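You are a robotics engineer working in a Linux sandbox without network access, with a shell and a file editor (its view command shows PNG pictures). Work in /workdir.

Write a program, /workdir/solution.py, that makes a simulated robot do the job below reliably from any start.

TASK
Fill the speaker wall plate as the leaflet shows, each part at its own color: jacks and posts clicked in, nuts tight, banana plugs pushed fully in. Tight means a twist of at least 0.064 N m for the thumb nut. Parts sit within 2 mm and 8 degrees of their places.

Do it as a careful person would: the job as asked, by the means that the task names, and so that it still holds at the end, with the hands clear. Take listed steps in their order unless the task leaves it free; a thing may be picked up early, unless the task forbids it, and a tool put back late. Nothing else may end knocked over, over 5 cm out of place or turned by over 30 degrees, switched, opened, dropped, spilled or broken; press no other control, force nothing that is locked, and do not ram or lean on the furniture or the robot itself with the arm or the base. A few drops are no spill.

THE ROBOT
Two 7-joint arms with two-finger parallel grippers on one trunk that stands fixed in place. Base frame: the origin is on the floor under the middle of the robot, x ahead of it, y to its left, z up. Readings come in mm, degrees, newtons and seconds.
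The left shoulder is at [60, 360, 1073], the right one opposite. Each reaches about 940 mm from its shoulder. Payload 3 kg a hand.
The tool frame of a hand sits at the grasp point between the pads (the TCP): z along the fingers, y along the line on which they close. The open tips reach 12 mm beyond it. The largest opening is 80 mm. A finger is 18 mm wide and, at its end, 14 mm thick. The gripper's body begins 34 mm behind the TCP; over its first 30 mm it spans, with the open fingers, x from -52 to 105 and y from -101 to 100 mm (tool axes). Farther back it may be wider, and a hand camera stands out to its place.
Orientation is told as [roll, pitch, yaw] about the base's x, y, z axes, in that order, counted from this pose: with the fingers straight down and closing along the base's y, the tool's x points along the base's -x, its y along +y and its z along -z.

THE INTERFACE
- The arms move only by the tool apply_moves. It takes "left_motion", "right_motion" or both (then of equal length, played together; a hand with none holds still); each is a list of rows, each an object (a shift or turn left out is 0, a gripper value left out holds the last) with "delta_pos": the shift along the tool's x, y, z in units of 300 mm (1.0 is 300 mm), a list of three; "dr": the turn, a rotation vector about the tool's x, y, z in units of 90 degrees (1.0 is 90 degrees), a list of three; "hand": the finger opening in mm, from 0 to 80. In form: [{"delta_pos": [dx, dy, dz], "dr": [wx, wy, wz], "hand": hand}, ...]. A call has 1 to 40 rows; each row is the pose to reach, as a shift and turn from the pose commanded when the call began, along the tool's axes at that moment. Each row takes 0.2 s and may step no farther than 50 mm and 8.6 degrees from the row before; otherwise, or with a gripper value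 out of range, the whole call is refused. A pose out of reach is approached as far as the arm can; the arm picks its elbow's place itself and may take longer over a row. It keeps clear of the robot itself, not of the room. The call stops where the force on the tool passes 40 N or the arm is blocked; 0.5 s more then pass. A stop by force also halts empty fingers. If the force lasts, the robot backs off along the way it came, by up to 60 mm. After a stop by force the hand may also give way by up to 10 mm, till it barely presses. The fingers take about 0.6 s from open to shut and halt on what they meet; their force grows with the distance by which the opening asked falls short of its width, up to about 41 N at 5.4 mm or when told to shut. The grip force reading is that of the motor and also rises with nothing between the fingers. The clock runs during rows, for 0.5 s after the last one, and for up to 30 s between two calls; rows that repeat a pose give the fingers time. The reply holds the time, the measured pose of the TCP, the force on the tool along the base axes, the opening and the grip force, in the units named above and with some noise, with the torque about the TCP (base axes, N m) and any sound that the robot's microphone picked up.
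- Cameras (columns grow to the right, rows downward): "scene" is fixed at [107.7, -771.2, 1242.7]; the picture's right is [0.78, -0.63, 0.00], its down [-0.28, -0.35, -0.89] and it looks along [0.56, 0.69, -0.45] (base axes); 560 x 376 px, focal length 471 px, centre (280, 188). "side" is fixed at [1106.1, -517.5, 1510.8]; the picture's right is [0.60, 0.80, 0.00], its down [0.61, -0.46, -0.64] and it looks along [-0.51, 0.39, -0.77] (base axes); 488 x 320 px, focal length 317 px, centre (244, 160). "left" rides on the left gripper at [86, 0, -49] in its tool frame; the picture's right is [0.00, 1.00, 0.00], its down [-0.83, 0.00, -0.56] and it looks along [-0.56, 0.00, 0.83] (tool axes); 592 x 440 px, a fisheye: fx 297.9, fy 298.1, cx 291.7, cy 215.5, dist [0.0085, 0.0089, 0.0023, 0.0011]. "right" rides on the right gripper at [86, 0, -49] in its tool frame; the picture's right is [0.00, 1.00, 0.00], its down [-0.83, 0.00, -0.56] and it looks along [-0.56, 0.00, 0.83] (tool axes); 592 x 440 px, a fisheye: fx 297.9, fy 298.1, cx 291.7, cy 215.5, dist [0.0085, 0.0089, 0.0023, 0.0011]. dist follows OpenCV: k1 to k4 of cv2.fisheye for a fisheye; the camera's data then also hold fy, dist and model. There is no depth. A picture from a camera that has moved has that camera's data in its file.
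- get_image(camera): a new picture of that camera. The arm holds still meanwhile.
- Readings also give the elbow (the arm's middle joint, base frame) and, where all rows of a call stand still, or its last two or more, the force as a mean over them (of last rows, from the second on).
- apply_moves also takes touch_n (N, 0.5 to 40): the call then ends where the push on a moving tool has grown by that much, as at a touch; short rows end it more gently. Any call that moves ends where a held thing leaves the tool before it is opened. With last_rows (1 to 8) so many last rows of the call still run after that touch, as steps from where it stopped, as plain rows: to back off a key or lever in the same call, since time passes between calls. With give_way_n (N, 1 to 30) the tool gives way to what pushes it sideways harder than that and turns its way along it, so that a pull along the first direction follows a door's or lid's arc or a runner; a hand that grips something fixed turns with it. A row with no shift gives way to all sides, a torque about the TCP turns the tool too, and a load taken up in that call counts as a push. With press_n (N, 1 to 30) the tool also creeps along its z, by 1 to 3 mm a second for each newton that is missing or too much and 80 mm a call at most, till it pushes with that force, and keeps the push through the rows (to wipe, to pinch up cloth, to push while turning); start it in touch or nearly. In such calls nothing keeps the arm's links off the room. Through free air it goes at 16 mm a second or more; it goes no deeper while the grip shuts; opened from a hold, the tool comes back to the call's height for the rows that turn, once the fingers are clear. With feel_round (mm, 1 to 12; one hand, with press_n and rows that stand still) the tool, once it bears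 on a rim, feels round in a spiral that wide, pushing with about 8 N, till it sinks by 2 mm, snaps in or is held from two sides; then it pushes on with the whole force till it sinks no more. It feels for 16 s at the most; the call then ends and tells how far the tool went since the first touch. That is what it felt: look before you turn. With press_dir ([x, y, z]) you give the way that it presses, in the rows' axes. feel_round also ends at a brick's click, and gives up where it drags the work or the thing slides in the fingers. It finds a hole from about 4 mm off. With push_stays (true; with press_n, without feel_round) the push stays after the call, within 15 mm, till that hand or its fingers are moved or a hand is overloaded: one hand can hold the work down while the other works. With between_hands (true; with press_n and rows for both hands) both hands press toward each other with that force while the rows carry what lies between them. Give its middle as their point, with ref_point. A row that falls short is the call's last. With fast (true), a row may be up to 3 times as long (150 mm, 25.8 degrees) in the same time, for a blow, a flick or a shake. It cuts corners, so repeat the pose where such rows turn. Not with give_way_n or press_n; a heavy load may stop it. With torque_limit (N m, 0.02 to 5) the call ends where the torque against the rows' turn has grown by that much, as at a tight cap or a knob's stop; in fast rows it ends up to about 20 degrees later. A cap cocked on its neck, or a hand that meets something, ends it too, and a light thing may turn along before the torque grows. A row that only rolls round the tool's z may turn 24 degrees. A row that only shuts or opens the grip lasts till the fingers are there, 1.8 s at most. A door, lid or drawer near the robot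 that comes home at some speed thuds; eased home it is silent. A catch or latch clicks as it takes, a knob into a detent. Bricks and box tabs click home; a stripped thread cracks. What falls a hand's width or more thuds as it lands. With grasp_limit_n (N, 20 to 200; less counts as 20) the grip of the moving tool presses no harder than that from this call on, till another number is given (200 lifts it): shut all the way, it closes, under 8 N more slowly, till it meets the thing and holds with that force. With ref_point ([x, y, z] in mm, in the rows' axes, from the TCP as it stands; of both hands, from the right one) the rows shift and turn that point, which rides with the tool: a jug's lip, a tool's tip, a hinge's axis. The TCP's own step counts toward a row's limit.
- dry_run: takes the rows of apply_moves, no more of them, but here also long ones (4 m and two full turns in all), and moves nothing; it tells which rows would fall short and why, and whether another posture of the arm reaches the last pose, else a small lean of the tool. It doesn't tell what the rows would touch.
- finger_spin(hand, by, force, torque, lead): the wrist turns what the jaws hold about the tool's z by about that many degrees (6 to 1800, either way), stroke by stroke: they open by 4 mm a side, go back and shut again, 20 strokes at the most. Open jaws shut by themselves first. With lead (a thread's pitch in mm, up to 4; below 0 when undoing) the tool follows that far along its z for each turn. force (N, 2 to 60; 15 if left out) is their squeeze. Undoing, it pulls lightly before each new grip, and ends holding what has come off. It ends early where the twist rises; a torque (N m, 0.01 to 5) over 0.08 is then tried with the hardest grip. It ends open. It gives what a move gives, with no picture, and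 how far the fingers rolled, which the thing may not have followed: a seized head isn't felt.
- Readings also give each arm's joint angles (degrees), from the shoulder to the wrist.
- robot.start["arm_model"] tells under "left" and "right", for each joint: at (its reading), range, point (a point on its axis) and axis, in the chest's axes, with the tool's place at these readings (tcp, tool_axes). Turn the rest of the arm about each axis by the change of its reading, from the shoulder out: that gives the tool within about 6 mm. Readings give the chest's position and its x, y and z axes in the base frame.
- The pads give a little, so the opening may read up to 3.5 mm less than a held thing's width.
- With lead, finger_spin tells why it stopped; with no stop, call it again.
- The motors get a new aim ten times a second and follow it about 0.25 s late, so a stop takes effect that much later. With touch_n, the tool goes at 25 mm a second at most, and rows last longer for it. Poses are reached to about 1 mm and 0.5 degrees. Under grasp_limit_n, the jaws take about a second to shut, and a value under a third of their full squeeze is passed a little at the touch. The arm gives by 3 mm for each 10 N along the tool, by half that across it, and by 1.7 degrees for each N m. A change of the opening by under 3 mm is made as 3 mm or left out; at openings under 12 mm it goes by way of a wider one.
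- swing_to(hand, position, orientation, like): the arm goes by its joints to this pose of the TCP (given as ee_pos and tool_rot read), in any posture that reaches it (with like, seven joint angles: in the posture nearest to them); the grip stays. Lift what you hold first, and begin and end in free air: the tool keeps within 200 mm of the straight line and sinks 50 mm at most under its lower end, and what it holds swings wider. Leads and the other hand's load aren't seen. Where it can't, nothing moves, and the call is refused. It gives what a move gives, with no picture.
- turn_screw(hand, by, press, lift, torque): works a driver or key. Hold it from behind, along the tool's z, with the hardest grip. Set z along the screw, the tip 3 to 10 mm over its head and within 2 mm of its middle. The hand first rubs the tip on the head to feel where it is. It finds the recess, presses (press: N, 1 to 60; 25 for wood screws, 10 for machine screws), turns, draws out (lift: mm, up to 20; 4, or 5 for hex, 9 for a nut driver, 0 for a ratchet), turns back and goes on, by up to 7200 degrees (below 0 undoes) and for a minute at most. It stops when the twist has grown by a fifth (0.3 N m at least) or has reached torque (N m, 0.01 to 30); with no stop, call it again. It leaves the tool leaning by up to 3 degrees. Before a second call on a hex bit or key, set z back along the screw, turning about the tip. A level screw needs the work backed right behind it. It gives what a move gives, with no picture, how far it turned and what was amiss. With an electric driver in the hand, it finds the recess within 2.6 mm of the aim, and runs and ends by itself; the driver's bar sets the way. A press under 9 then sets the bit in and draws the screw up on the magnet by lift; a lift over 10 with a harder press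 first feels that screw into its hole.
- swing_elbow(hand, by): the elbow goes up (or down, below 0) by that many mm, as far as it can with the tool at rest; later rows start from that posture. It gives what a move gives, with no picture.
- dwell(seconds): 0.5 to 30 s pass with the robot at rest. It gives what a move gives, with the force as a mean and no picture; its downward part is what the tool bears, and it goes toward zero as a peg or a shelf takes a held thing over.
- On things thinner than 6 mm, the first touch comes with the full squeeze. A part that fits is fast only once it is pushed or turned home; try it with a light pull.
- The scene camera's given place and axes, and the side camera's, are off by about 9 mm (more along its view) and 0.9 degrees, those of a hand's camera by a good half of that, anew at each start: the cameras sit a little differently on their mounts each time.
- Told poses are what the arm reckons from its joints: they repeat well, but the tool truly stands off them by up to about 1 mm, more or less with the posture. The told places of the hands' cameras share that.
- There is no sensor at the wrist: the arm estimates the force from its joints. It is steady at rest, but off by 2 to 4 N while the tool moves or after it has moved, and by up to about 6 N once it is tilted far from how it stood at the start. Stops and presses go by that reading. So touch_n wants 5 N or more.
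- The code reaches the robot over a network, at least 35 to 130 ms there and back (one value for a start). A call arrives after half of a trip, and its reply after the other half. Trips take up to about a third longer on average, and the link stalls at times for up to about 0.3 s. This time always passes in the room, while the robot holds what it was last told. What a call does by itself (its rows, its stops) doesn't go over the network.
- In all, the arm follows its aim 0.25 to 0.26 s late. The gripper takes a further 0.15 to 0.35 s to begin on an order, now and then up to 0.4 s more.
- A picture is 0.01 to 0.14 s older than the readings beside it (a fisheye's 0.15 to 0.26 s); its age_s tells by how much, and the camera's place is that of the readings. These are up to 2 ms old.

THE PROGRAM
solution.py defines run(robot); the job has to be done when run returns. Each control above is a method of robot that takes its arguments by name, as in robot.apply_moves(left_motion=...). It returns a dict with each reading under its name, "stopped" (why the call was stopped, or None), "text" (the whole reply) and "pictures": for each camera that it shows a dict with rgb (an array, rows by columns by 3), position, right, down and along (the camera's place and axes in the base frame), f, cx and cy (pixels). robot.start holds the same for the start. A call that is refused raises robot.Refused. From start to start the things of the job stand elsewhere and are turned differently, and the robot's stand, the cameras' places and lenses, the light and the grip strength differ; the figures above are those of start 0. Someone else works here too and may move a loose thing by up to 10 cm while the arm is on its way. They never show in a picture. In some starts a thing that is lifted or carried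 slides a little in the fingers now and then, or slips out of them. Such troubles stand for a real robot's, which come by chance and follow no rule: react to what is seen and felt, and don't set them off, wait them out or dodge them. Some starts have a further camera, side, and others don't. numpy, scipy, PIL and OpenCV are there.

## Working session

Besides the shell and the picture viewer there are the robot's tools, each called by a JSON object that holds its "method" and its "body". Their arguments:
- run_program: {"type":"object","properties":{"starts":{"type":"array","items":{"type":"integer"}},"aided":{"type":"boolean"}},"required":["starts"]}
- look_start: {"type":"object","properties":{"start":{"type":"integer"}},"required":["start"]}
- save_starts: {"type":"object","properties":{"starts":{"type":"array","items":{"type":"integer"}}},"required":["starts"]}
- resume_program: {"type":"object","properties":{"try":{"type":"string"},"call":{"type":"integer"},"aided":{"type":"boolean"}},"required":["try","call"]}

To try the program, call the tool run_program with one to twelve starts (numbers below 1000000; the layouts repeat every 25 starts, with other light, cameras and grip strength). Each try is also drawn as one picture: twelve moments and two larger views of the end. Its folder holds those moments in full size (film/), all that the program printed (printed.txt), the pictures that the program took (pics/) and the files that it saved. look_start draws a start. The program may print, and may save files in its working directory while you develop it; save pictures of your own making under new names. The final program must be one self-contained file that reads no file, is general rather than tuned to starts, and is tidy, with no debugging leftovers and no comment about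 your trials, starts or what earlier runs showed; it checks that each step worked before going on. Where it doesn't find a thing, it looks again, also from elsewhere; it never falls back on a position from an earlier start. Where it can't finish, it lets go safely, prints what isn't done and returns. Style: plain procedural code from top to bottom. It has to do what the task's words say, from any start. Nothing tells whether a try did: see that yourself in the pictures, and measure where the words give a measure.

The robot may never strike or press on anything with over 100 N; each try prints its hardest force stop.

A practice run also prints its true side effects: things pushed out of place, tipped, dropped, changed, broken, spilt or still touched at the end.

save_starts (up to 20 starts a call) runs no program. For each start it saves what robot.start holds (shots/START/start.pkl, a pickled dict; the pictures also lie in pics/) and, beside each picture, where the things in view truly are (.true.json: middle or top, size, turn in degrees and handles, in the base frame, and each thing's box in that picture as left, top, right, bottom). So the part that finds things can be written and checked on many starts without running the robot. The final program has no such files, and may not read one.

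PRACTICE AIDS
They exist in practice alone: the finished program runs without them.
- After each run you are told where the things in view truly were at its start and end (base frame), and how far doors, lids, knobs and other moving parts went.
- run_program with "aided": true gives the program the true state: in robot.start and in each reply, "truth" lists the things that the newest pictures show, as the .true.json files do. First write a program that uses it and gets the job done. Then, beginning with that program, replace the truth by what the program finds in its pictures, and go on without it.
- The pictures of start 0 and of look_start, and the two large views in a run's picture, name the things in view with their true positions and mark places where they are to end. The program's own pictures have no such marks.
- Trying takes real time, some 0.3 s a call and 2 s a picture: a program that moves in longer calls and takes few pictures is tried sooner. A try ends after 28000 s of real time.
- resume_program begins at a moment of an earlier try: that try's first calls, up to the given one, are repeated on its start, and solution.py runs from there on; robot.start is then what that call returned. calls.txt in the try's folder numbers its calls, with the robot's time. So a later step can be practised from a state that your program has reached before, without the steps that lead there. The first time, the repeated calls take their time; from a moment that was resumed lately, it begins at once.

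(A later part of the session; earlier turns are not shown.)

```bash
cd /workdir; dev/lg 038_start15 52 140 190 | grep -v survey; echo; dev/lg 038_start9 52 140 170 | grep -v survey
```

```text
52 t88/189 STEP goals 4 held [None, None]
53 t117/214 mv r 18 [ 380. -489. 1001.1] e [0. 1. 0.5] 0.3 F [-0.8, 2.6, -1.3] o 0.0 
54 t117/215 option left black post anyhow move [763. 210. 755.] lean 0 twist 6 open 57/45 cost 38.9 room 106
55 t121/218 mv l 14 [762.9 209.2 889.3] e [-0. -0.7 -0.8] 0.3 F [0.5, 1.3, -1.4] o 56.3 
57 t122/221 mv l 3 [763.3 210.2 819.9] e [ 0.4 0.3 -0.2] 0.3 F [-0.5, 1.0, -1.1] o 56.3 
58 t122/223 again black post [ 22.5 250.5 8.5] tilt 90 head -107 share 0.86 match 0.64 | true off [ 0.3 -0.3 -0.1] tilt 90 yaw -106.0
59 t122/226 option left black post anyhow move [763. 210. 755.] lean 0 twist 6 open 57/45 cost 38.8 room 107
60 t124/227 mv l 2 [762.5 210. 785.9] e [-0. 0. 0.8] 0.2 F [-0.3, 1.0, -1.2] o 56.3 
61 t126/229 mv l 8 [763. 210. 754.3] e [ 0.5 0. -0.8] 0.1 F [0.9, -1.2, -2.6] o 56.3 {T8} 
62 t128/231 mv l 1 [762.9 210. 754.2] e [ 0.4 0. -0.9] 0.1 F [0.9, -1.1, -2.7] o 44.5 {G20} 
63 t129/233 mv l 4 [762.9 210. 799.6] e [ 0.4 0. -0.5] 0.1 F [-0.2, -0.8, -2.6] o 44.5 
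63 t129/233 STEP goals 4 held [('post', 'move'), None]
65 t134/241 mv l 19 [586. -41.9 778.5] e [-0.9 1.4 -0.8] 0.5 F [-0.9, 0.8, -3.2] o 44.5 
66 t137/246 mv l 13 [586. -42.6 754.1] e [-0.4 -0. 7.2] 0.3 F [-1.1, 1.8, -2.2] o 44.5 {T6} ["stop12 's line, as far along as the tool got"]
67 t138/248 mv l 1 [586. -42.6 754.1] e [0. 0. 0.] 0.3 F [-1.2, 1.6, -2.5] o 52.5 {G200} 
68 t140/249 mv l 4 [585.5 -42.5 799.4] e [-0.5 0.1 0.3] 0.3 F [-0.1, 0.2, -3.0] o 52.5 
68 t140/249 STEP goals 4 held [None, None]
69 t157/275 mv l 20 [ 378.5 489.1 1000.8] e [-1.5 -0.9 0.2] 0.3 F [0.2, 0.3, -1.5] o 52.5 
70 t157/276 option right red post anyhow move [834. 3. 767.] lean 21 twist 176 open 27/13 cost 111.2 room 22
71 t164/281 mv r 30 [834. 3.4 903. ] e [0. 0.2 0.9] 0.3 F [0.0, 1.4, 0.5] o 27.1 
72 t164/282 mv r 1 [833.8 3.1 902.3] e [-0.2 -0.1 0.2] 0.3 F [-0.3, 1.7, -0.6] o 27.1 
74 t166/285 mv r 3 [834. 3. 831.9] e [ 0. -0.2 -0.2] 0.3 F [0.6, 1.0, -1.1] o 27.1 
75 t166/287 again red post [91.8 45.5 8.6] tilt 90 head -37 share 0.93 match 0.52 | true off [-0.7 -0.2 -0.2] tilt 90 yaw -37.0
76 t166/296 option right red post anyhow move [838. 1. 760.] lean 26 twist -2 open 39/26 cost 121.7 room 33
77 t178/301 mv r 30 [838.8 0.5 789.7] e [ 0.4 -0.2 0.1] 0.1 F [-0.7, 2.2, -1.5] o 39.1 
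78 t179/303 mv r 1 [838.7 0.7 789.8] e [0.3 0. 0.2] 0.2 F [-0.5, 2.1, -1.3] o 39.1 
79 t180/304 mv r 8 [838.3 0.9 783. ] e [-0.1 0.2 23.4] 0.3 F [1.2, 2.2, -0.7] o 39.1 {T8} ["stop5 's line, as far along as the tool got"]
80 t181/305 mv r 2 [839. 0.6 789.1] e [ 0.4 -0.1 -0.6] 0.1 F [0.4, 2.9, -0.2] o 39.1 
80 t181/305 SETBACK the right hand met something 23 mm before its aim
80 t181/305 STEP goals 4 held [None, None]
81 t196/324 mv r 23 [ 380.7 -491.4 999.1] e [ 0.7 -1.4 -1.5] 0.5 F [1.0, 2.4, -1.7] o 39.1 
82 t196/325 option left red post anyhow move [833. 5. 764.] lean 21 twist -185 open 30/16 cost 104.3 room 15
83 t202/330 mv l 30 [833.7 5. 919.6] e [ 0.4 0.3 -1. ] 0.3 F [0.0, 1.8, 0.2] o 29.4 
84 t203/331 mv l 2 [834. 5.1 898.9] e [ 0.7 0.4 -0.3] 0.3 F [1.2, 0.9, -1.3] o 29.4 
86 t205/334 mv l 3 [833.8 5. 829. ] e [ 0.5 0.3 -0.2] 0.2 F [0.0, 0.4, -0.5] o 29.4 
87 t205/336 again red post [91.1 46.2 8.6] tilt 90 head -38 share 0.92 match 0.57 | true off [ 0.1 -0.9 -0.2] tilt 90 yaw -37.0
88 t205/346 option left red post anyhow move [829. 5. 762.] lean 17 twist -171 open 31/18 cost 101.5 room 13
89 t212/348 mv l 4 [829.6 4.6 792.3] e [ 0.1 -0.2 -0. ] 0.3 F [-1.1, 0.9, -1.2] o 29.4 
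90 t214/350 mv l 8 [829. 4.9 762.4] e [-0.5 0.1 0.1] 0.1 F [0.9, 1.0, -1.0] o 29.4 {T8} 
91 t216/352 mv l 1 [829. 5. 762.4] e [-0.5 0.2 0.1] 0.2 F [1.1, 0.7, -0.9] o 18.5 {G20} 
92 t217/354 mv l 4 [828.9 5.1 807.8] e [-0.6 0.3 0.5] 0.2 F [-1.2, 0.7, -1.3] o 18.5 
92 t217/354 STEP goals 4 held [('post', 'move'), None]
94 t221/361 mv l 22 [601.1 49.7 830.6] e [15.5 -2.9 43.2] 6.1 F [0.5, 0.9, -1.5] o 0.0 ['stop18 the held thing left the tool; ']
95 t223/363 SETBACK the post is no longer between the fingers
95 t223/363 STEP goals 4 held [None, None]
96 t228/368 mv l 21 [ 379.4 489.6 1000.1] e [-0.6 -0.4 -0.5] 0.1 F [-1.0, 1.0, -1.3] o 0.0 
97 t233/372 swung left [-29. -31. 8. 160. 5. 51. -26.] [ 380. 490. 1000.]
98 t236/375 mv l 12 [601.3 69.1 884. ] e [-0.6 -1.4 0.6] 0.3 F [-0.8, 1.9, -2.6] o 0.0 
100 t238/378 mv l 5 [602.3 230.4 884.2] e [-0.4 -0.1 0.8] 0.2 F [-1.5, 1.8, 0.5] o 0.0 
102 t239/381 mv l 4 [712.6 239.8 883.5] e [-0.1 -0.2 0.1] 0.2 F [-0.8, 0.9, -1.8] o 0.0 
104 t241/384 mv l 5 [721.9 99.6 883.7] e [-0.2 -0.3 0.3] 0.1 F [-0.8, 0.2, -1.3] o 0.0 
106 t243/387 mv l 5 [785.7 77.8 893.7] e [0.4 0.2 0.3] 0.3 F [-0.1, 2.8, -1.4] o 0.0 
108 t245/390 mv l 5 [827.8 232.8 893.8] e [-0.1 1. 0.4] 0.2 F [-0.3, 0.9, 1.1] o 0.0 
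110 t246/394 mv l 6 [813.4 167. 923.2] e [-0. -1. -0.2] 0.4 F [1.7, 0.2, -0.9] o 0.0 
112 t249/397 mv l 7 [719.6 -56.6 903. ] e [-0.6 0.2 -0.4] 0.2 F [0.1, 0.3, -1.4] o 0.0 
114 t254/404 mv l 20 [380.1 490.7 999.1] e [ 0.1 0.7 -1.5] 0.1 F [0.3, 1.3, -1.8] o 0.0 
115 t257/407 mv r 12 [601.2 -89.4 882.9] e [-0. 0.1 -0.5] 0.3 F [1.8, 3.6, -1.4] o 0.0 
117 t258/410 mv r 5 [ 600.8 -260.1 883.3] e [ 0.4 -0.6 -0.1] 0.3 F [-0.2, 2.4, -1.5] o 0.0 
119 t260/413 mv r 5 [ 599.8 -420. 883.2] e [ 0.1 -0.5 -0.2] 0.2 F [0.3, 1.8, -1.3] o 0.0 
121 t262/416 mv r 4 [ 718.7 -419.4 882.7] e [-1. 0.7 -0.7] 0.5 F [-0.2, 1.4, 0.4] o 0.0 
123 t264/419 mv r 5 [ 720.4 -259.9 883.6] e [-0. 0.2 0.2] 0.2 F [-0.8, -0.1, -1.2] o 0.0 
125 t265/422 mv r 5 [ 830.5 -260.8 892.6] e [ 0.1 -0.2 -0.8] 0.2 F [-0.1, 2.0, 1.1] o 0.0 
127 t267/426 mv r 6 [ 829.8 -410.8 894.2] e [ 0. -0.2 0.8] 0.3 F [-0.3, 0.6, -1.6] o 0.0 
129 t270/429 mv r 8 [ 799. -105.2 892.7] e [ 0.3 0.1 -0.7] 0.2 F [-1.0, 2.4, -0.2] o 0.0 
131 t273/434 mv r 13 [740.9 -70.1 903.2] e [-0.4 0.1 -0.2] 0.3 F [-0.4, 2.6, -0.8] o 0.0 

52 t86/186 STEP goals 4 held [None, None]
53 t86/271 option right black post anyhow move [665. 99. 763.] lean 34 twist 126 open 21/9 cost 46.5 room 128
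54 t123/277 mv r 30 [665.4 98.6 921.1] e [0.1 0.1 0.5] 0.2 F [-1.1, -0.5, 1.3] o 21.1 
55 t124/279 mv r 2 [665.5 98.7 899. ] e [0.2 0.2 0.5] 0.3 F [-0.4, -0.8, 1.2] o 21.1 
57 t126/282 mv r 3 [665.6 98.3 828.2] e [ 0.3 -0.2 -0.3] 0.3 F [-0.2, 0.2, 1.0] o 21.1 
58 t126/284 again black post [ 21.5 244.9 8.6] tilt 90 head -102 share 0.56 match 0.52 | true off [ 0.5 -0.4 -0.2] tilt 90 yaw -100.0
59 t126/308 option right black post anyhow move [664. 98. 766.] lean 30 twist 125 open 22/9 cost 45.6 room 121
60 t141/309 mv r 2 [664.1 98. 795.9] e [ 0.1 -0.2 0.3] 0.3 F [0.7, -0.1, 1.3] o 21.1 
61 t144/311 mv r 8 [664.1 97.9 765.3] e [ 0.1 -0.3 -0.3] 0.2 F [-1.5, -0.4, 1.8] o 21.1 {T8} 
62 t146/314 mv r 1 [664.1 97.9 765.4] e [ 0.1 -0.3 -0.2] 0.2 F [-1.5, -0.4, 1.7] o 8.5 {G20} 
63 t147/316 mv r 4 [664.1 98.1 810.4] e [ 0.1 -0.1 -0.2] 0.2 F [-1.1, -0.4, -0.6] o 8.5 
63 t147/316 STEP goals 4 held [None, ('post', 'move')]
65 t154/330 mv r 30 [507.8 -70.4 821.2] e [0.2 0.6 0.6] 0.3 F [-1.1, -0.2, -0.8] o 8.5 
66 t157/334 mv r 9 [ 479.6 -101.5 790.6] e [-0.1 -0.3 0.2] 0.1 F [-1.9, 0.2, -0.3] o 8.5 
67 t160/339 mv r 13 [ 480.1 -100.9 765.5] e [0.4 0.5 7. ] 0.1 F [-2.0, -0.4, -0.6] o 8.5 {T6} ["stop13 's line, as far along as the tool got"]
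68 t161/341 mv r 1 [ 480.1 -100.9 765.5] e [0. 0. 0.] 0.1 F [-1.9, -0.2, -0.8] o 16.7 {G200} 
69 t163/342 mv r 4 [ 480. -101.3 810.7] e [-0.1 -0.4 0.2] 0.1 F [-1.9, -0.5, -0.5] o 16.7 
69 t163/342 STEP goals 4 held [None, None]
70 t176/363 mv r 17 [ 379.5 -489.9 1001.4] e [-0.5 0.1 0.8] 0.1 F [-1.6, -0.2, 0.2] o 16.7 
71 t176/363 option left red post anyhow move [670. 151. 755.] lean 0 twist 5 open 45/33 cost 53.2 room 122
72 t180/366 mv l 14 [670.1 150.7 889.5] e [-0. -0.3 -0.6] 0.3 F [1.5, -0.4, 1.5] o 44.9 
74 t181/369 mv l 3 [670.3 151.3 819.9] e [ 0.2 0.3 -0.2] 0.3 F [1.0, -0.1, 0.7] o 44.9 
75 t181/371 again red post [ 23.5 289.1 8.4] tilt 90 head -133 share 0.91 match 0.62 | true off [ 0.8 0.3 -0. ] tilt 90 yaw -133.0
76 t181/381 option left red post anyhow move [670. 151. 755.] lean 0 twist 6 open 45/33 cost 53.1 room 122
77 t189/382 mv l 2 [670.1 151.5 785.1] e [0.2 0.6 0. ] 0.3 F [0.9, 0.7, 0.5] o 44.9 
78 t191/384 mv l 8 [670.2 151.1 755.5] e [0.3 0.2 0.4] 0.1 F [0.6, 0.1, 2.5] o 44.9 {T8} 
79 t193/386 mv l 1 [669.7 150.8 755.6] e [-0.2 -0.1 0.5] 0.1 F [-0.1, 0.6, 1.1] o 31.3 {G20} 
80 t194/388 mv l 4 [670.1 150.3 800.4] e [ 0.2 -0.6 0.3] 0.1 F [1.4, 1.1, -1.4] o 31.3 
80 t194/388 STEP goals 4 held [('post', 'move'), None]
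82 t201/399 mv l 27 [ 473.2 -197.2 780.8] e [-1. 0.6 0. ] 0.2 F [-0.5, -0.5, 1.8] o 31.3 
83 t204/405 mv l 13 [ 473.4 -197.6 755.2] e [-0.3 -0.1 6.4] 0.2 F [0.2, 1.2, 0.3] o 31.3 {T6} ["stop13 's line, as far along as the tool got"]
84 t206/407 mv l 1 [ 473.4 -197.6 755.2] e [0. 0. 0.] 0.2 F [0.3, 1.2, 0.5] o 39.4 {G200} 
85 t207/408 mv l 4 [ 473.5 -197. 800.1] e [ 0.1 0.6 -0.1] 0.1 F [0.3, -0.1, -0.9] o 39.4 
85 t207/408 STEP goals 4 held [None, None]
```

```bash
cd /workdir && for s in 21 22; do echo == $s; dev/lg 038_start$s 52 300 190 | grep  "swung\|fits\|held j\|lowered\|felt\|SETB\|top of\|option\|again\|clicked\|END" | sed 's/np.float64//g; s/array//g'; done
```

```text
== 21
54 t107/194 option left green jack top fit [701. 140. 772.] lean 0 twist 20 open 30/18 cost 1.2 room 81
58 t112/202 again green jack [ 64.7 230.3 17. ] tilt 0 head -0 share 0.80 match 0.66 
59 t112/203 option left green jack top fit [700. 141. 773.] lean 0 twist 19 open 30/18 cost 1.1 room 82
67 t123/221 fits [((0.59), ([-0. , 0.5, -1. ])), ((0.24), ([-0.1, 0.5, 2. ])), ((0.17), ([0.3, 0.4, 5.9]))]
67 t123/221 held jack match 0.59 shift [-0.02 0.54 -1.03] turn [ 0.1 0.24 -0. ] tilt 1 
72 t129/231 lowered 17.6 [ 0.34 -0.01 0. ]
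74 t133/237 felt 10.6 [-0.54 0.07 0. ]
81 t142/248 top of jack 5.7
83 t146/255 clicked at -0.5
86 t153/264 option right blue jack anyhow move [729. -24. 755.] lean 0 twist -17 open 38/26 cost 36.7 room 38
90 t158/272 again blue jack [86.2 68.5 10.4] tilt 83 head 98 share 0.82 match 0.42 
91 t158/273 option right blue jack anyhow move [724. -25. 756.] lean 8 twist -28 open 41/29 cost 39.0 room 35
102 t181/302 option left blue jack anyhow move [518. -29. 755.] lean 0 twist 11 open 39/26 cost 35.6 room 215
106 t186/310 again blue jack [-115.4 63.4 10.5] tilt 83 head 50 share 0.90 match 0.42 
107 t186/310 option left blue jack foot hand over [512. -37. 758.] lean 24 twist 99 open 31/15 cost 22.1 room 205
111 t197/319 SETBACK the fingers closed to 20 mm on a jack of 15 mm
112 t197/322 option left blue jack foot hand over [512. -37. 758.] lean 24 twist 99 open 31/15 cost 33.3 room 205
116 t201/328 again blue jack [-118. 63.3 10.4] tilt 79 head 53 share 0.86 match 0.59 
117 t201/331 option left blue jack anyhow move [513. -34. 763.] lean 32 twist -76 open 30/18 cost 41.0 room 207
129 t230/360 option right blue jack foot hand over [512. -32. 757.] lean 16 twist 5 open 30/14 cost 13.8 room 210
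133 t235/368 again blue jack [-115.6 64. 10.3] tilt 81 head 39 share 0.88 match 0.53 
134 t235/369 option right blue jack foot hand over [512. -33. 757.] lean 16 twist 3 open 30/14 cost 14.7 room 212
142 t250/390 fits [((0.56), ([-0.5, -1.1, 2.3])), ((0.55), ([-0.6, -1. , 2.4])), ((0.54), ([-0.5, -1.1, 2.7]))]
142 t250/390 held jack match 0.56 shift [-0.55 -1.09 2.31] turn [-0.03 1.33 0.05] tilt 49 
151 t264/413 SETBACK the jack cannot be put in as it is held
158 t282/433 swung left [-29. -32. 8. 160. 5. 51. -26.] [ 380. 490. 1002.]
159 t286/438 swung right [-29. -31. 8. 160. 5. 51. -26.] [ 381. -490. 1001.]
160 t286/438 option right blue jack top fit [520. 12. 774.] lean 0 twist -79 open 30/18 cost 4.0 room 208
164 t291/446 again blue jack [-117.1 102. 17.1] tilt 1 head 51 share 0.53 match 0.41 
165 t291/447 option right blue jack top fit [519. 11. 773.] lean 0 twist 12 open 30/18 cost 5.8 room 194
173 t306/468 fits [((0.43), ([-0.8, -0.4, -0.7])), ((0.2), ([-0.4, -0.4, 2.3])), ((0.14), ([ 0.2, -0.3, 5.4]))]
173 t306/468 held jack match 0.43 shift [-0.76 -0.44 -0.71] turn [-0.01 0.23 -0.02] tilt 0 
178 t312/477 lowered 17.4 [-0.12 -0.16 0. ]
180 t317/487 felt 5.9 [ 0. -0.66 0. ]
187 t326/498 top of jack 6.3
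189 t330/504 clicked at 0.6
192 t336/512 option left purple jack anyhow move [733. 191. 755.] lean 0 twist 11 open 46/34 cost 36.9 room 49
196 t341/520 again purple jack [ 92.3 283.4 10.3] tilt 84 head 85 share 0.83 match 0.50 
197 t341/522 option left purple jack anyhow move [734. 193. 755.] lean 0 twist 9 open 46/34 cost 38.8 room 48
207 t364/550 swung right [-29. -31. 8. 160. 5. 51. -26.] [ 381. -490. 1000.]
208 t364/551 option left purple jack anyhow move [520. -26. 755.] lean 0 twist 10 open 46/34 cost 35.2 room 212
212 t368/557 again purple jack [-115.3 66.6 10.4] tilt 85 head 58 share 0.89 match 0.58 
213 t368/558 option left purple jack anyhow move [520. -24. 755.] lean 0 twist 8 open 46/34 cost 34.7 room 210
223 t381/577 option left purple jack anyhow move [520. -26. 755.] lean 0 twist 10 open 46/34 cost 34.7 room 212
227 t384/583 again purple jack [-114.9 67.6 10.2] tilt 85 head 58 share 0.84 match 0.30 
228 t384/584 option left purple jack anyhow move [521. -23. 755.] lean 0 twist 8 open 46/34 cost 34.5 room 210
239 t404/607 option right purple jack foot hand over [511. -32. 757.] lean 16 twist 5 open 31/15 cost 13.5 room 211
243 t409/616 again purple jack [-114.8 64.6 10.4] tilt 81 head 44 share 0.87 match 0.42 
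244 t409/617 option right purple jack foot hand over [513. -34. 757.] lean 16 twist 9 open 31/15 cost 17.5 room 205
252 t423/636 fits [((0.39), ([-0.4, -0.5, 2.5])), ((0.38), ([-0.4, -0.4, 3.2])), ((0.39), ([-0.5, -0.3, 3.3]))]
252 t423/636 held jack match 0.39 shift [-0.35 -0.48 2.46] turn [-0.02 1.33 0.02] tilt 50 
262 t441/664 fits [((0.66), ([ 0.9, 0.6, -0.2])), ((0.59), ([0.4, 0.5, 0.2])), ((0.15), ([0.1, 0.4, 4. ]))]
262 t441/664 held jack match 0.66 shift [ 0.87 0.57 -0.19] turn [-0.03 0.16 -0. ] tilt 0 
264 t445/671 lowered 12.7 [-0.11 -0.18 0. ]
266 t450/679 felt 6.4 [ 0.15 -0.23 0. ]
269 t456/686 swung right [-29. -31. 8. 160. 5. 51. -26.] [ 380. -490. 1000.]
274 t463/693 top of jack 5.5
276 t467/699 clicked at -0.1
278 t473/705 END []
== 22
53 t83/208 option right blue jack anyhow move [798. -75. 761.] lean 8 twist -33 open 32/19 cost 39.5 room 52
57 t110/216 again blue jack [116.9 113.4 10.2] tilt 81 head -17 share 0.85 match 0.45 
58 t110/218 option right blue jack anyhow move [796. -75. 761.] lean 8 twist -39 open 30/18 cost 37.2 room 50
69 t131/246 option left blue jack foot hand over [ 524. -138. 755.] lean 0 twist 67 open 30/14 cost 11.5 room 245
73 t137/255 again blue jack [-149.7 55.6 10.1] tilt 81 head 23 share 0.89 match 0.44 
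74 t137/256 option left blue jack foot hand over [ 527. -138. 755.] lean 0 twist 69 open 30/14 cost 11.4 room 243
82 t154/281 fits [((0.62), ([-0.8, 1.4, 1.2])), ((0.6), ([-0.7, 1.5, 1.4])), ((0.45), ([-0.4, 1.8, 2. ]))]
82 t154/281 held jack match 0.62 shift [-0.84 1.44 1.2 ] turn [-0. 1.14 0.01] tilt 42 
92 t171/308 fits [((0.7), ([ 0.1, 0.5, -0.4])), ((0.69), ([-0.2, 0.4, -0. ])), ((0.26), ([-0.3, 0.4, 3.6]))]
92 t171/308 held jack match 0.70 shift [ 0.14 0.46 -0.36] turn [-0.06 -0. 0.06] tilt 0 
97 t178/316 lowered 11.8 [-0.02 0.12 0. ]
99 t182/323 felt 5.6 [0.08 0.02 0. ]
102 t190/328 swung left [-29. -31. 8. 160. 5. 51. -26.] [380. 490. 999.]
110 t198/338 top of jack 6.3
112 t203/344 clicked at 0.8
115 t209/351 option left green jack anyhow move [842. 89. 763.] lean 24 twist -32 open 31/18 cost 41.9 room 66
119 t215/361 again green jack [149. 291.4 10.3] tilt 85 head 136 share 0.71 match 0.39 
120 t215/362 option left green jack anyhow move [843. 94. 758.] lean 24 twist -28 open 30/18 cost 36.3 room 66
130 t234/388 option left green jack foot hand over [ 527. -142. 755.] lean 0 twist 87 open 31/14 cost 14.3 room 242
135 t243/400 again green jack [-155.2 52.7 10.2] tilt 82 head 42 share 0.84 match 0.54 
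136 t243/401 option left green jack foot hand over [ 524. -144. 755.] lean 0 twist 90 open 30/14 cost 12.3 room 243
144 t261/426 fits [((0.54), ([-0.8, 1.9, 2. ])), ((0.53), ([-0.7, 2. , 2.1])), ((0.43), ([-0.6, 2.1, 2.4]))]
144 t261/426 held jack match 0.54 shift [-0.85 1.94 1.98] turn [-0.03 1.1 -0.02] tilt 42 
154 t278/455 fits [((0.64), ([0.5, 0.2, 0.7])), ((0.62), ([0.1, 0.1, 1.2])), ((0.51), ([-0.7, 0.1, 2.1]))]
154 t278/455 held jack match 0.62 shift [0.09 0.11 1.17] turn [-0.06 -0.35 0.04] tilt 0 
156 t281/459 lowered 16.8 [-0.18 0.24 0. ]
158 t287/468 felt 4.2 [ 1.91 -0.19 0. ]
161 t294/476 swung left [-29. -31. 7. 160. 5. 51. -26.] [ 379. 491. 1001.]
163 t303/486 swung right [-29. -31. 7. 160. 5. 51. -26.] [ 379. -490. 1000.]
169 t312/497 top of jack 5.4
171 t316/504 clicked at -0.4
174 t322/511 option left purple jack anyhow move [883. 74. 760.] lean 35 twist -196 open 33/20 cost 66.2 room 12
179 t332/524 again purple jack [207.3 261.1 10.5] tilt 88 head 133 share 0.86 match 0.45 
180 t332/527 option left purple jack anyhow move [890. 76. 762.] lean 45 twist -203 open 31/19 cost 63.7 room 29
191 t357/563 option left purple jack foot hand over [507. -6. 755.] lean 0 twist -21 open 31/15 cost 12.8 room 267
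195 t361/572 again purple jack [-179.8 177.4 10.4] tilt 83 head -48 share 0.87 match 0.50 
196 t361/573 option left purple jack foot hand over [501. -3. 755.] lean 0 twist -9 open 31/14 cost 11.1 room 282
204 t377/598 fits [((0.49), ([-1. , 2.3, 1.7])), ((0.47), ([-0.8, 2.5, 2.1])), ((0.47), ([-0.6, 2.7, 2.2]))]
204 t377/598 held jack match 0.49 shift [-0.97 2.29 1.72] turn [-0. 0.14 -0.05] tilt 41 
214 t394/628 fits [((0.49), ([ 0. , -0.2, -1. ])), ((0.44), ([-0.8, -0.3, -0.1])), ((0.2), ([ 0.4, -0.5, 5.9]))]
214 t394/628 held jack match 0.49 shift [ 0. -0.23 -1.03] turn [ 0.23 -0.2 -0.09] tilt 0 
217 t398/634 lowered 16.9 [-0.07 -0. 0. ]
219 t403/642 felt 5.5 [1.5 0.4 0. ]
226 t411/653 top of jack 5.8
228 t415/660 clicked at -0.3
230 t420/665 END []
```

```bash
cd /workdir && dev/lg 037_start5 546 580 200 | grep -v "fits\|marks"; echo; dev/lg 037_start18 640 690 200 | grep -v "fits\|marks"; dev/lg 037_start18 745 770 200 | grep -v "fits\|marks"
```

```text
546 t858/1543 mv r 1 [ 560.1 -193. 825.2] e [-0.3 -1.5 -0.1] 0.1 F [0.9, -0.5, 0.8] o 25.0 {G200} 
547 t859/1544 mv r 3 [ 559.7 -192.1 853.6] e [-0.7 -0.6 0.3] 0.1 F [-0.3, -1.2, 0.3] o 25.0 
547 t859/1544 STEP goals 8 held [None, None]
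549 t861/1546 mv r 2 [ 560.3 -192.7 861.3] e [-0.1 -1.1 -0.1] 0.1 F [0.0, -0.1, -0.3] o 0.0 
551 t862/1550 mv r 2 [ 560.4 -192.4 846.3] e [-0.1 -0.6 -0.4] 0.1 F [0.2, -0.5, 1.5] o 0.0 
552 t863/1551 mv r 2 [ 560.9 -191.7 846.7] e [0.4 0.1 0.5] 0.1 F [-0.3, -0.8, 1.2] o 0.0 
553 t866/1554 mv r 12 [ 560.7 -191.3 834.8] e [-0. 0.4 6.3] 0.0 F [-0.2, 0.5, 1.5] o 0.0 {T5} ["stop10 's line, as far along as the tool got"]
553 t866/1554 top of nut 2.6
554 t871/1565 mv r 22 [ 560.8 -192.3 833.7] e [ 0.3 -0.5 0.7] 0.3 F [-0.2, -0.6, 4.0] o 0.0 ['heard: pop']
554 t871/1565 rubbed 1.5 [ 0.28 -0.51 0. ]
554 t871/1565 SETBACK a post was heard to come loose
554 t871/1565 STEP goals 8 held [None, None]
556 t872/1569 mv r 3 [ 560.9 -192.2 833.4] e [ 0.5 -0.6 -0.2] 0.4 F [-0.5, -0.6, 0.9] o 26.0 ['heard: snap']
558 t874/1574 mv r 7 [ 560.5 -192.3 808.3] e [-0.2 -0.2 -0.3] 0.3 F [0.5, 0.7, 1.5] o 26.0 {T8} 
559 t876/1577 mv r 1 [ 560.9 -192.3 808.4] e [ 0.2 -0.2 -0.2] 0.2 F [1.2, 0.3, 1.8] o 17.7 {G20} 
560 t876/1580 mv r 1 [ 560.9 -192.3 808.4] e [ 0.2 -0.2 -0.2] 0.1 F [1.1, 0.4, 1.9] o 17.5 {G200} 
561 t878/1583 mv r 2 [ 560.9 -192.3 808.4] e [ 0.2 -0.2 -6.2] 0.2 F [6.6, 2.5, -12.0] o 17.5 
562 t879/1587 mv r 1 [ 560.9 -192.2 808.4] e [0. 0.1 0. ] 0.1 F [1.1, 0.5, 1.9] o 25.5 {G200} 
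562 t879/1587 SETBACK the right arm did not get to [ 561. -192. 815.]
562 t879/1587 STEP goals 8 held [None, None]
564 t880/1589 mv r 3 [ 559.6 -191.1 867.2] e [-0.8 0.5 5.9] 0.4 F [-0.3, -1.1, -0.3] o 0.0 
564 t880/1589 SETBACK the right arm did not get to [ 560. -192. 861.]
564 t880/1589 STEP goals 8 held [None, None]
566 t881/1590 mv r 2 [ 560.4 -191.6 861.3] e [-0. 0. -0.1] 0.2 F [-0.4, -0.4, 0.8] o 0.0 
568 t882/1594 mv r 2 [ 560.8 -192.6 846.1] e [ 0.4 -0.5 -0.1] 0.1 F [0.5, -0.9, 1.3] o 0.0 
569 t883/1595 mv r 2 [ 560.2 -191.8 846. ] e [-0.2 0.3 0.3] 0.1 F [0.5, -1.3, 1.1] o 0.0 
570 t886/1600 mv r 12 [ 560.6 -191.7 833.9] e [0.3 0.2 6. ] 0.1 F [0.4, -0.2, 1.4] o 0.0 {T5} ["stop11 's line, as far along as the tool got"]
570 t886/1600 top of nut 2.2
571 t892/1613 mv r 26 [ 559.9 -192.3 833.2] e [-0.5 -0.2 1.1] 0.6 F [-0.7, 0.7, 3.3] o 0.0 
571 t892/1613 rubbed 1.5 [-0.48 -0.22 0. ]
572 t898/1629 mv r 27 [ 560.2 -192.5 832.5] e [-0.2 -0.4 1.1] 0.2 F [-0.7, -0.8, 3.9] o 0.0 
572 t898/1629 rubbed 0.8 [-0.18 -0.42 0. ]
573 t904/1646 mv r 27 [ 560.4 -192.5 832.1] e [ 0. -0.4 1.4] 0.4 F [0.6, -0.2, 4.4] o 0.0 
573 t904/1646 rubbed 0.4 [ 0.02 -0.42 0. ]
574 t910/1662 mv r 27 [ 559.9 -192.4 831.4] e [-0.5 -0.3 1.1] 0.4 F [-1.6, 1.2, 2.0] o 0.0 
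574 t910/1662 rubbed -0.3 [-0.48 -0.32 -0. ]
575 t916/1678 mv r 27 [ 559.9 -192. 831.3] e [-0.5 0.1 1.7] 0.7 F [-2.0, -0.2, 7.7] o 0.0 
575 t916/1678 rubbed -0.4 [-0.48 0.08 -0. ]
576 t917/1681 mv r 2 [ 559.5 -192.5 835.2] e [-0.9 -0.4 -0.4] 0.2 F [0.1, -1.2, 0.4] o 0.0 
577 t919/1684 mv r 7 [ 560.3 -192.5 835.1] e [ 0.4 -0.2 -0.3] 0.3 F [-1.5, -0.6, -0.3] o 25.0 
578 t920/1685 mv r 2 [ 560.5 -192.5 828.8] e [ 0.1 -0.4 0.2] 0.3 F [-0.1, -0.3, 0.8] o 25.0 
579 t921/1687 mv r 2 [ 560.4 -192.1 828.3] e [ 0. -0. 0.2] 0.3 F [0.7, 0.1, 0.2] o 25.0 
580 t922/1690 mv r 1 [ 560.6 -192.6 828.4] e [ 0.2 -0.5 0.2] 0.3 F [1.6, -2.5, -0.1] o 17.3 {G20} 

640 t1138/1969 mv r 1 [ 533. -325.6 759.3] e [ 0.2 0.1 -0.6] 0.1 F [1.0, 0.2, -0.3] o 17.5 {G20} ['stops so far: 1, the hardest at 40 N']
641 t1139/1971 mv r 1 [ 533. -325.5 759.2] e [ 0.2 0.2 -0.7] 0.1 F [1.0, 0.2, -0.4] o 17.3 {G200} ['stops so far: 1, the hardest at 40 N']
642 t1141/1974 mv r 4 [ 532.9 -325.4 804.4] e [ 0.1 0.3 -0.5] 0.1 F [1.1, 1.8, -1.7] o 17.3 ['stops so far: 1, the hardest at 40 N']
642 t1141/1974 STEP goals 6 held [None, ('nut', 'fit')]
644 t1145/1982 mv r 15 [ 510.4 -242.6 856. ] e [ 0.2 0.1 -0.1] 0.3 F [1.6, 2.1, -0.3] o 17.3 ['stops so far: 1, the hardest at 40 N']
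645 t1145/1984 held nut match 0.49 shift [0.64 0.03 0.26] turn [ 0.06 -0.13 0. ] tilt 0 | true off [ 0.4 0.9 -0.6] tilt 1 yaw 154.0
646 t1146/1987 mv r 2 [ 510.2 -242.8 839.8] e [-0.2 -0.1 0.2] 0.3 F [1.1, 0.0, 0.0] o 17.3 ['stops so far: 1, the hardest at 40 N']
647 t1149/1992 mv r 16 [ 510.3 -242.8 825.1] e [-0. -0.1 9.2] 0.1 F [2.2, 0.8, -0.6] o 17.3 {T6} ['stops so far: 1, the hardest at 40 N', "stop12 's line, as far along as the tool got"]
647 t1149/1992 lowered 3.0 [-0.09 -0.18 0. ]
648 t1151/1994 mv r 1 [ 510.3 -242.8 825. ] e [ 0. 0. -0.1] 0.1 F [2.4, 0.9, -0.6] o 25.3 {G200} ['stops so far: 1, the hardest at 40 N']
649 t1152/1996 mv r 3 [ 510.5 -242.7 853. ] e [ 0.2 0.1 -0.1] 0.1 F [1.3, 1.7, -0.4] o 25.3 ['stops so far: 1, the hardest at 40 N']
649 t1152/1996 STEP goals 6 held [None, None]
651 t1154/1998 mv r 2 [ 510.4 -243. 861.2] e [ 0.3 -0.2 -0. ] 0.3 F [0.8, 1.2, -1.5] o 0.0 ['stops so far: 1, the hardest at 40 N']
653 t1155/2002 mv r 2 [ 509.8 -243. 846. ] e [ 0.3 0.1 -0.3] 0.1 F [0.7, 2.0, -1.1] o 0.0 ['stops so far: 1, the hardest at 40 N']
654 t1158/2005 mv r 12 [ 509.9 -242.5 834.5] e [0.3 0.6 6.4] 0.2 F [0.5, 0.9, -0.7] o 0.0 {T5} ['stops so far: 1, the hardest at 40 N', "stop9 's line, as far along as the tool got"]
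654 t1158/2005 top of nut 2.7
655 t1163/2016 mv r 22 [ 509. -245.2 834.2] e [-0.5 -2.1 1.5] 11.1 F [0.9, 1.7, 2.0] o 0.0 ['right hand out of reach, approached as far as the arm can: row 21 (row 21: joint 1, 7 at its end (1 is at t
655 t1163/2016 rubbed 2.4 [-0.49 -2.09 0. ]
656 t1168/2026 mv r 26 [ 509.6 -244.2 833.8] e [ 0.1 -1.1 1.4] 11.3 F [2.3, 1.1, -1.4] o 0.0 ['right hand out of reach, approached as far as the arm can: row 25 (row 25: joint 1, 7 at its end (1 is at
656 t1168/2026 rubbed 2.0 [ 0.11 -1.09 0. ]
657 t1174/2042 mv r 26 [ 509.4 -243.4 832.5] e [-0.1 -0.3 0.5] 10.2 F [2.5, 4.0, 2.9] o 0.0 ['right hand out of reach, approached as far as the arm can: row 25 (row 25: joint 1, 7 at its end (1 is at 
657 t1174/2042 rubbed 0.7 [-0.09 -0.29 0. ]
658 t1180/2059 mv r 26 [ 509.4 -244.5 832.3] e [-0.1 -1.4 1.6] 9.8 F [0.5, 2.0, 2.0] o 0.0 ['right hand out of reach, approached as far as the arm can: row 25 (row 25: joint 1, 7 at its end (1 is at t
658 t1180/2059 rubbed 0.5 [-0.09 -1.39 0. ]
658 t1180/2059 SETBACK a post was heard to come loose
658 t1180/2059 STEP goals 6 held [None, None]
660 t1182/2062 mv r 3 [ 509.7 -243.3 833.2] e [-0.4 -0.5 -0.3] 0.9 F [1.1, 1.6, 0.1] o 26.0 ['heard: snap', 'stops so far: 1, the hardest at 40 N']
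662 t1184/2066 mv r 7 [ 509. -243.5 813.1] e [-0.3 -1.1 4.5] 1.0 F [2.0, 0.8, -0.7] o 26.0 {T8} ['right hand out of reach, approached as far as the arm can: row 7 (row 7: joint 1, 7 at its end (1 is a
663 t1185/2068 mv r 2 [ 510.6 -243.4 833.7] e [ 0.7 -0.4 0.4] 1.0 F [2.2, 1.7, -1.8] o 26.0 ['stops so far: 1, the hardest at 40 N']
663 t1185/2068 SETBACK the right hand met something 5 mm before its aim
663 t1185/2068 STEP goals 6 held [None, None]
665 t1187/2070 mv r 2 [ 509.8 -242.9 860.8] e [-0.3 -0.1 -0.5] 0.5 F [2.5, 2.2, -0.8] o 0.0 ['stops so far: 1, the hardest at 40 N']
667 t1188/2074 mv r 2 [ 509.1 -242.9 845.8] e [-0. -0.4 -0.3] 0.3 F [3.7, 1.9, -0.1] o 0.0 ['stops so far: 1, the hardest at 40 N']
668 t1191/2077 mv r 12 [ 509.4 -243. 832.4] e [ 0.3 -0.3 4.4] 0.1 F [1.8, 1.1, -0.9] o 0.0 {T5} ['stops so far: 1, the hardest at 40 N', "stop11 's line, as far along as the tool got"]
668 t1191/2077 top of nut 0.8
669 t1197/2090 mv r 26 [ 509. -243.5 831.6] e [-0.1 -1. 1. ] 12.6 F [1.3, 0.7, -0.3] o 0.0 ['right hand out of reach, approached as far as the arm can: row 25 (row 25: joint 1, 7 at its end (1 is at t
669 t1197/2090 rubbed -0.0 [-0.11 -0.97 -0. ]
670 t1203/2102 mv r 26 [ 509.5 -243.8 832.1] e [ 0.4 -1.3 2.3] 11.4 F [2.5, 1.5, 3.0] o 0.0 ['right hand out of reach, approached as far as the arm can: row 25 (row 25: joint 1, 7 at its end (1 is at 
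670 t1203/2102 rubbed 0.5 [ 0.39 -1.27 0. ]
670 t1203/2102 SETBACK a post was heard to come loose
670 t1203/2102 STEP goals 6 held [None, None]
671 t1203/2102 dry right hand would fall short: row 1 (row 1: joint 1, 7 at its end (1 is at the shoulder); short by 13.0 mm and 2.0 degrees; another posture of the arm reaches the last pose)
673 t1205/2105 mv r 4 [ 509.6 -243.1 832.6] e [-0.5 -0.3 -0.9] 0.4 F [0.7, 0.6, -1.4] o 26.0 ['stops so far: 1, the hardest at 40 N']
675 t1207/2110 mv r 7 [ 509.1 -242.6 807.6] e [-0.1 0.3 -0.7] 0.2 F [1.7, -0.2, 0.1] o 26.0 {T8} ['stops so far: 1, the hardest at 40 N']
676 t1209/2112 mv r 1 [ 509.5 -242.5 807.7] e [ 0.3 0.4 -0.6] 0.1 F [2.4, 0.0, -1.4] o 17.7 {G20} ['stops so far: 1, the hardest at 40 N']
677 t1210/2115 mv r 1 [ 509.3 -242.3 807.9] e [ 0.1 0.6 -0.4] 0.1 F [3.6, -0.6, -2.1] o 17.5 {G200} ['stops so far: 1, the hardest at 40 N']
678 t1211/2117 mv r 2 [ 509.2 -242.6 813.5] e [ 0. 0.3 -0.8] 0.1 F [1.7, 0.6, -3.5] o 17.5 ['stops so far: 1, the hardest at 40 N']
679 t1213/2121 mv r 7 [ 509.4 -242.4 807.8] e [0.2 0.3 3.9] 0.1 F [2.7, 1.8, 0.3] o 17.5 {T6} ['stops so far: 1, the hardest at 40 N', "stop6 's line, as far along as the tool got"]
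680 t1215/2126 mv r 11 [ 509.7 -242.4 806.4] e [ 3.5 0.8 13.6] 0.7 F [2.3, 0.9, 0.1] o 17.5 {T26} ['heard: snap', 'stops so far: 1, the hardest at 40 N', "stop9 's line, as far along as the tool got"]
681 t1217/2128 mv r 1 [ 509.7 -242.4 806.4] e [0. 0. 0.] 0.3 F [1.2, 0.9, 0.2] o 26.4 {G200} ['stops so far: 1, the hardest at 40 N']
682 t1218/2130 mv r 5 [ 509.6 -242.3 865.6] e [-0.1 0.1 -0.8] 0.3 F [1.5, 1.1, -0.7] o 26.4 ['stops so far: 1, the hardest at 40 N']
682 t1218/2130 STEP goals 6 held [None, None]
684 t1220/2131 mv r 2 [ 510.7 -242.7 860.9] e [ 0.6 0.1 -0.4] 0.3 F [1.2, 1.2, -1.2] o 0.0 ['stops so far: 1, the hardest at 40 N']
686 t1221/2134 mv r 2 [ 508.7 -242.6 846.3] e [-0.4 0.3 0.2] 0.1 F [2.8, 1.1, -1.0] o 0.0 ['stops so far: 1, the hardest at 40 N']
687 t1222/2135 mv r 2 [ 508.8 -242.7 846.3] e [-0.3 0.2 0.7] 0.1 F [2.9, 0.9, -1.1] o 0.0 ['stops so far: 1, the hardest at 40 N']
688 t1225/2139 mv r 12 [ 509.4 -243.4 831.7] e [ 0.4 -0.6 3.7] 0.1 F [1.6, 1.2, -1.9] o 0.0 {T5} ['stops so far: 1, the hardest at 40 N', "stop11 's line, as far along as the tool got"]
688 t1225/2139 top of nut 0.1
689 t1226/2140 mv r 2 [ 509.5 -243. 837.3] e [ 0.1 0.4 -0.4] 0.1 F [2.8, -0.3, -2.9] o 0.0 ['stops so far: 1, the hardest at 40 N']
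690 t1229/2142 mv r 6 [ 509.5 -242.7 838.2] e [0.1 0.5 0.7] 0.6 F [1.3, 1.7, -1.6] o 25.1 ['stops so far: 1, the hardest at 40 N']
745 t1305/2242 twist 0.04 [0.16 0.46 0. ] [-0.03 0.07 0. ]
746 t1307/2244 mv r 4 [ 509.5 -243.5 829.2] e [ 0.1 -0.1 0.4] 0.1 F [1.6, 0.5, -1.1] o 24.9 ['stops so far: 1, the hardest at 40 N']
747 t1308/2246 mv r 1 [ 509.5 -243.2 829.3] e [0. 0.2 0.3] 0.1 F [0.9, 0.4, 2.3] o 16.7 {G20} ['stops so far: 1, the hardest at 40 N']
748 t1310/2249 mv r 7 [ 509.7 -243.1 829.2] e [0.3 0.3 0.2] 0.1 F [1.5, 1.4, -1.8] o 16.9 ['stops so far: 1, the hardest at 40 N']
750 t1313/2252 mv r 1 [ 509.7 -243.1 829.2] e [0.3 0.3 0.2] 0.1 F [1.3, 1.0, -1.8] o 24.9 {G200} ['stops so far: 1, the hardest at 40 N']
751 t1315/2253 twist 0.05 [0.29 0.29 0. ] [-0.01 0.03 0. ]
752 t1316/2254 mv r 2 [ 509.3 -243.7 840.7] e [-0.1 -0.3 -0.3] 0.1 F [2.0, 1.6, -1.1] o 24.9 ['stops so far: 1, the hardest at 40 N']
753 t1321/2259 mv r 22 [ 510.1 -243.8 831.8] e [ 0.7 -0.4 2.1] 13.4 F [2.9, 0.9, 1.2] o 0.0 ['right hand out of reach, approached as far as the arm can: row 21 (row 21: joint 1, 7 at its end (1 is at 
753 t1321/2259 rubbed 0.4 [ 0.69 -0.42 0. ]
754 t1327/2268 mv r 26 [ 509.6 -243.9 831.5] e [ 0.2 -0.5 1.5] 13.3 F [3.8, 1.2, 4.9] o 0.0 ['right hand out of reach, approached as far as the arm can: row 25 (row 25: joint 1, 7 at its end (1 is at 
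754 t1327/2268 rubbed 0.1 [ 0.19 -0.52 0. ]
754 t1327/2268 SETBACK a post was heard to come loose
754 t1327/2268 STEP goals 6 held [None, None]
755 t1327/2269 dry right hand would fall short: row 1 (row 1: joint 1, 7 at its end (1 is at the shoulder); short by 13.0 mm and 1.0 degrees; another posture of the arm reaches the last pose)
757 t1329/2274 mv r 4 [ 509.1 -243.3 831.9] e [-1. -0.5 -1.6] 0.6 F [1.4, 0.6, -0.6] o 26.0 ['stops so far: 1, the hardest at 40 N']
759 t1332/2278 mv r 7 [ 508.6 -242.9 807.9] e [-0.5 -0.1 -0.5] 0.4 F [0.9, 2.8, -1.2] o 26.0 {T8} ['stops so far: 1, the hardest at 40 N']
760 t1333/2280 mv r 1 [ 509.4 -242.8 807.6] e [ 0.3 0. -0.8] 0.3 F [3.7, 2.9, 0.8] o 17.7 {G20} ['stops so far: 1, the hardest at 40 N']
761 t1334/2282 mv r 1 [ 509.3 -242.7 807.7] e [ 0.2 0.1 -0.7] 0.3 F [4.1, 2.4, -0.6] o 17.7 {G200} ['stops so far: 1, the hardest at 40 N']
762 t1336/2285 mv r 2 [ 508.7 -242.9 813.2] e [-0.4 -0.1 -1.2] 0.3 F [2.3, 1.1, -1.6] o 17.7 ['stops so far: 1, the hardest at 40 N']
763 t1337/2288 mv r 7 [ 509.5 -242.9 807.7] e [ 0.6 -0. 3.9] 0.2 F [4.7, 2.6, -0.9] o 17.7 {T6} ['stops so far: 1, the hardest at 40 N', "stop6 's line, as far along as the tool got"]
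764 t1340/2294 mv r 11 [ 510.1 -242.9 806.1] e [ 3.8 0.8 13.4] 0.9 F [1.4, 0.8, -1.4] o 17.7 {T26} ['heard: snap', 'stops so far: 1, the hardest at 40 N', "stop9 's line, as far along as the tool got"
765 t1342/2296 mv r 1 [ 510.1 -243. 806.1] e [ 0. -0.1 0. ] 0.4 F [0.0, 0.5, -0.8] o 25.6 {G200} ['stops so far: 1, the hardest at 40 N']
766 t1343/2297 mv r 5 [ 509.3 -242.9 865.3] e [-0.8 0. -0.8] 0.3 F [2.8, 0.8, -0.2] o 25.6 ['stops so far: 1, the hardest at 40 N']
766 t1343/2297 STEP goals 6 held [None, None]
```

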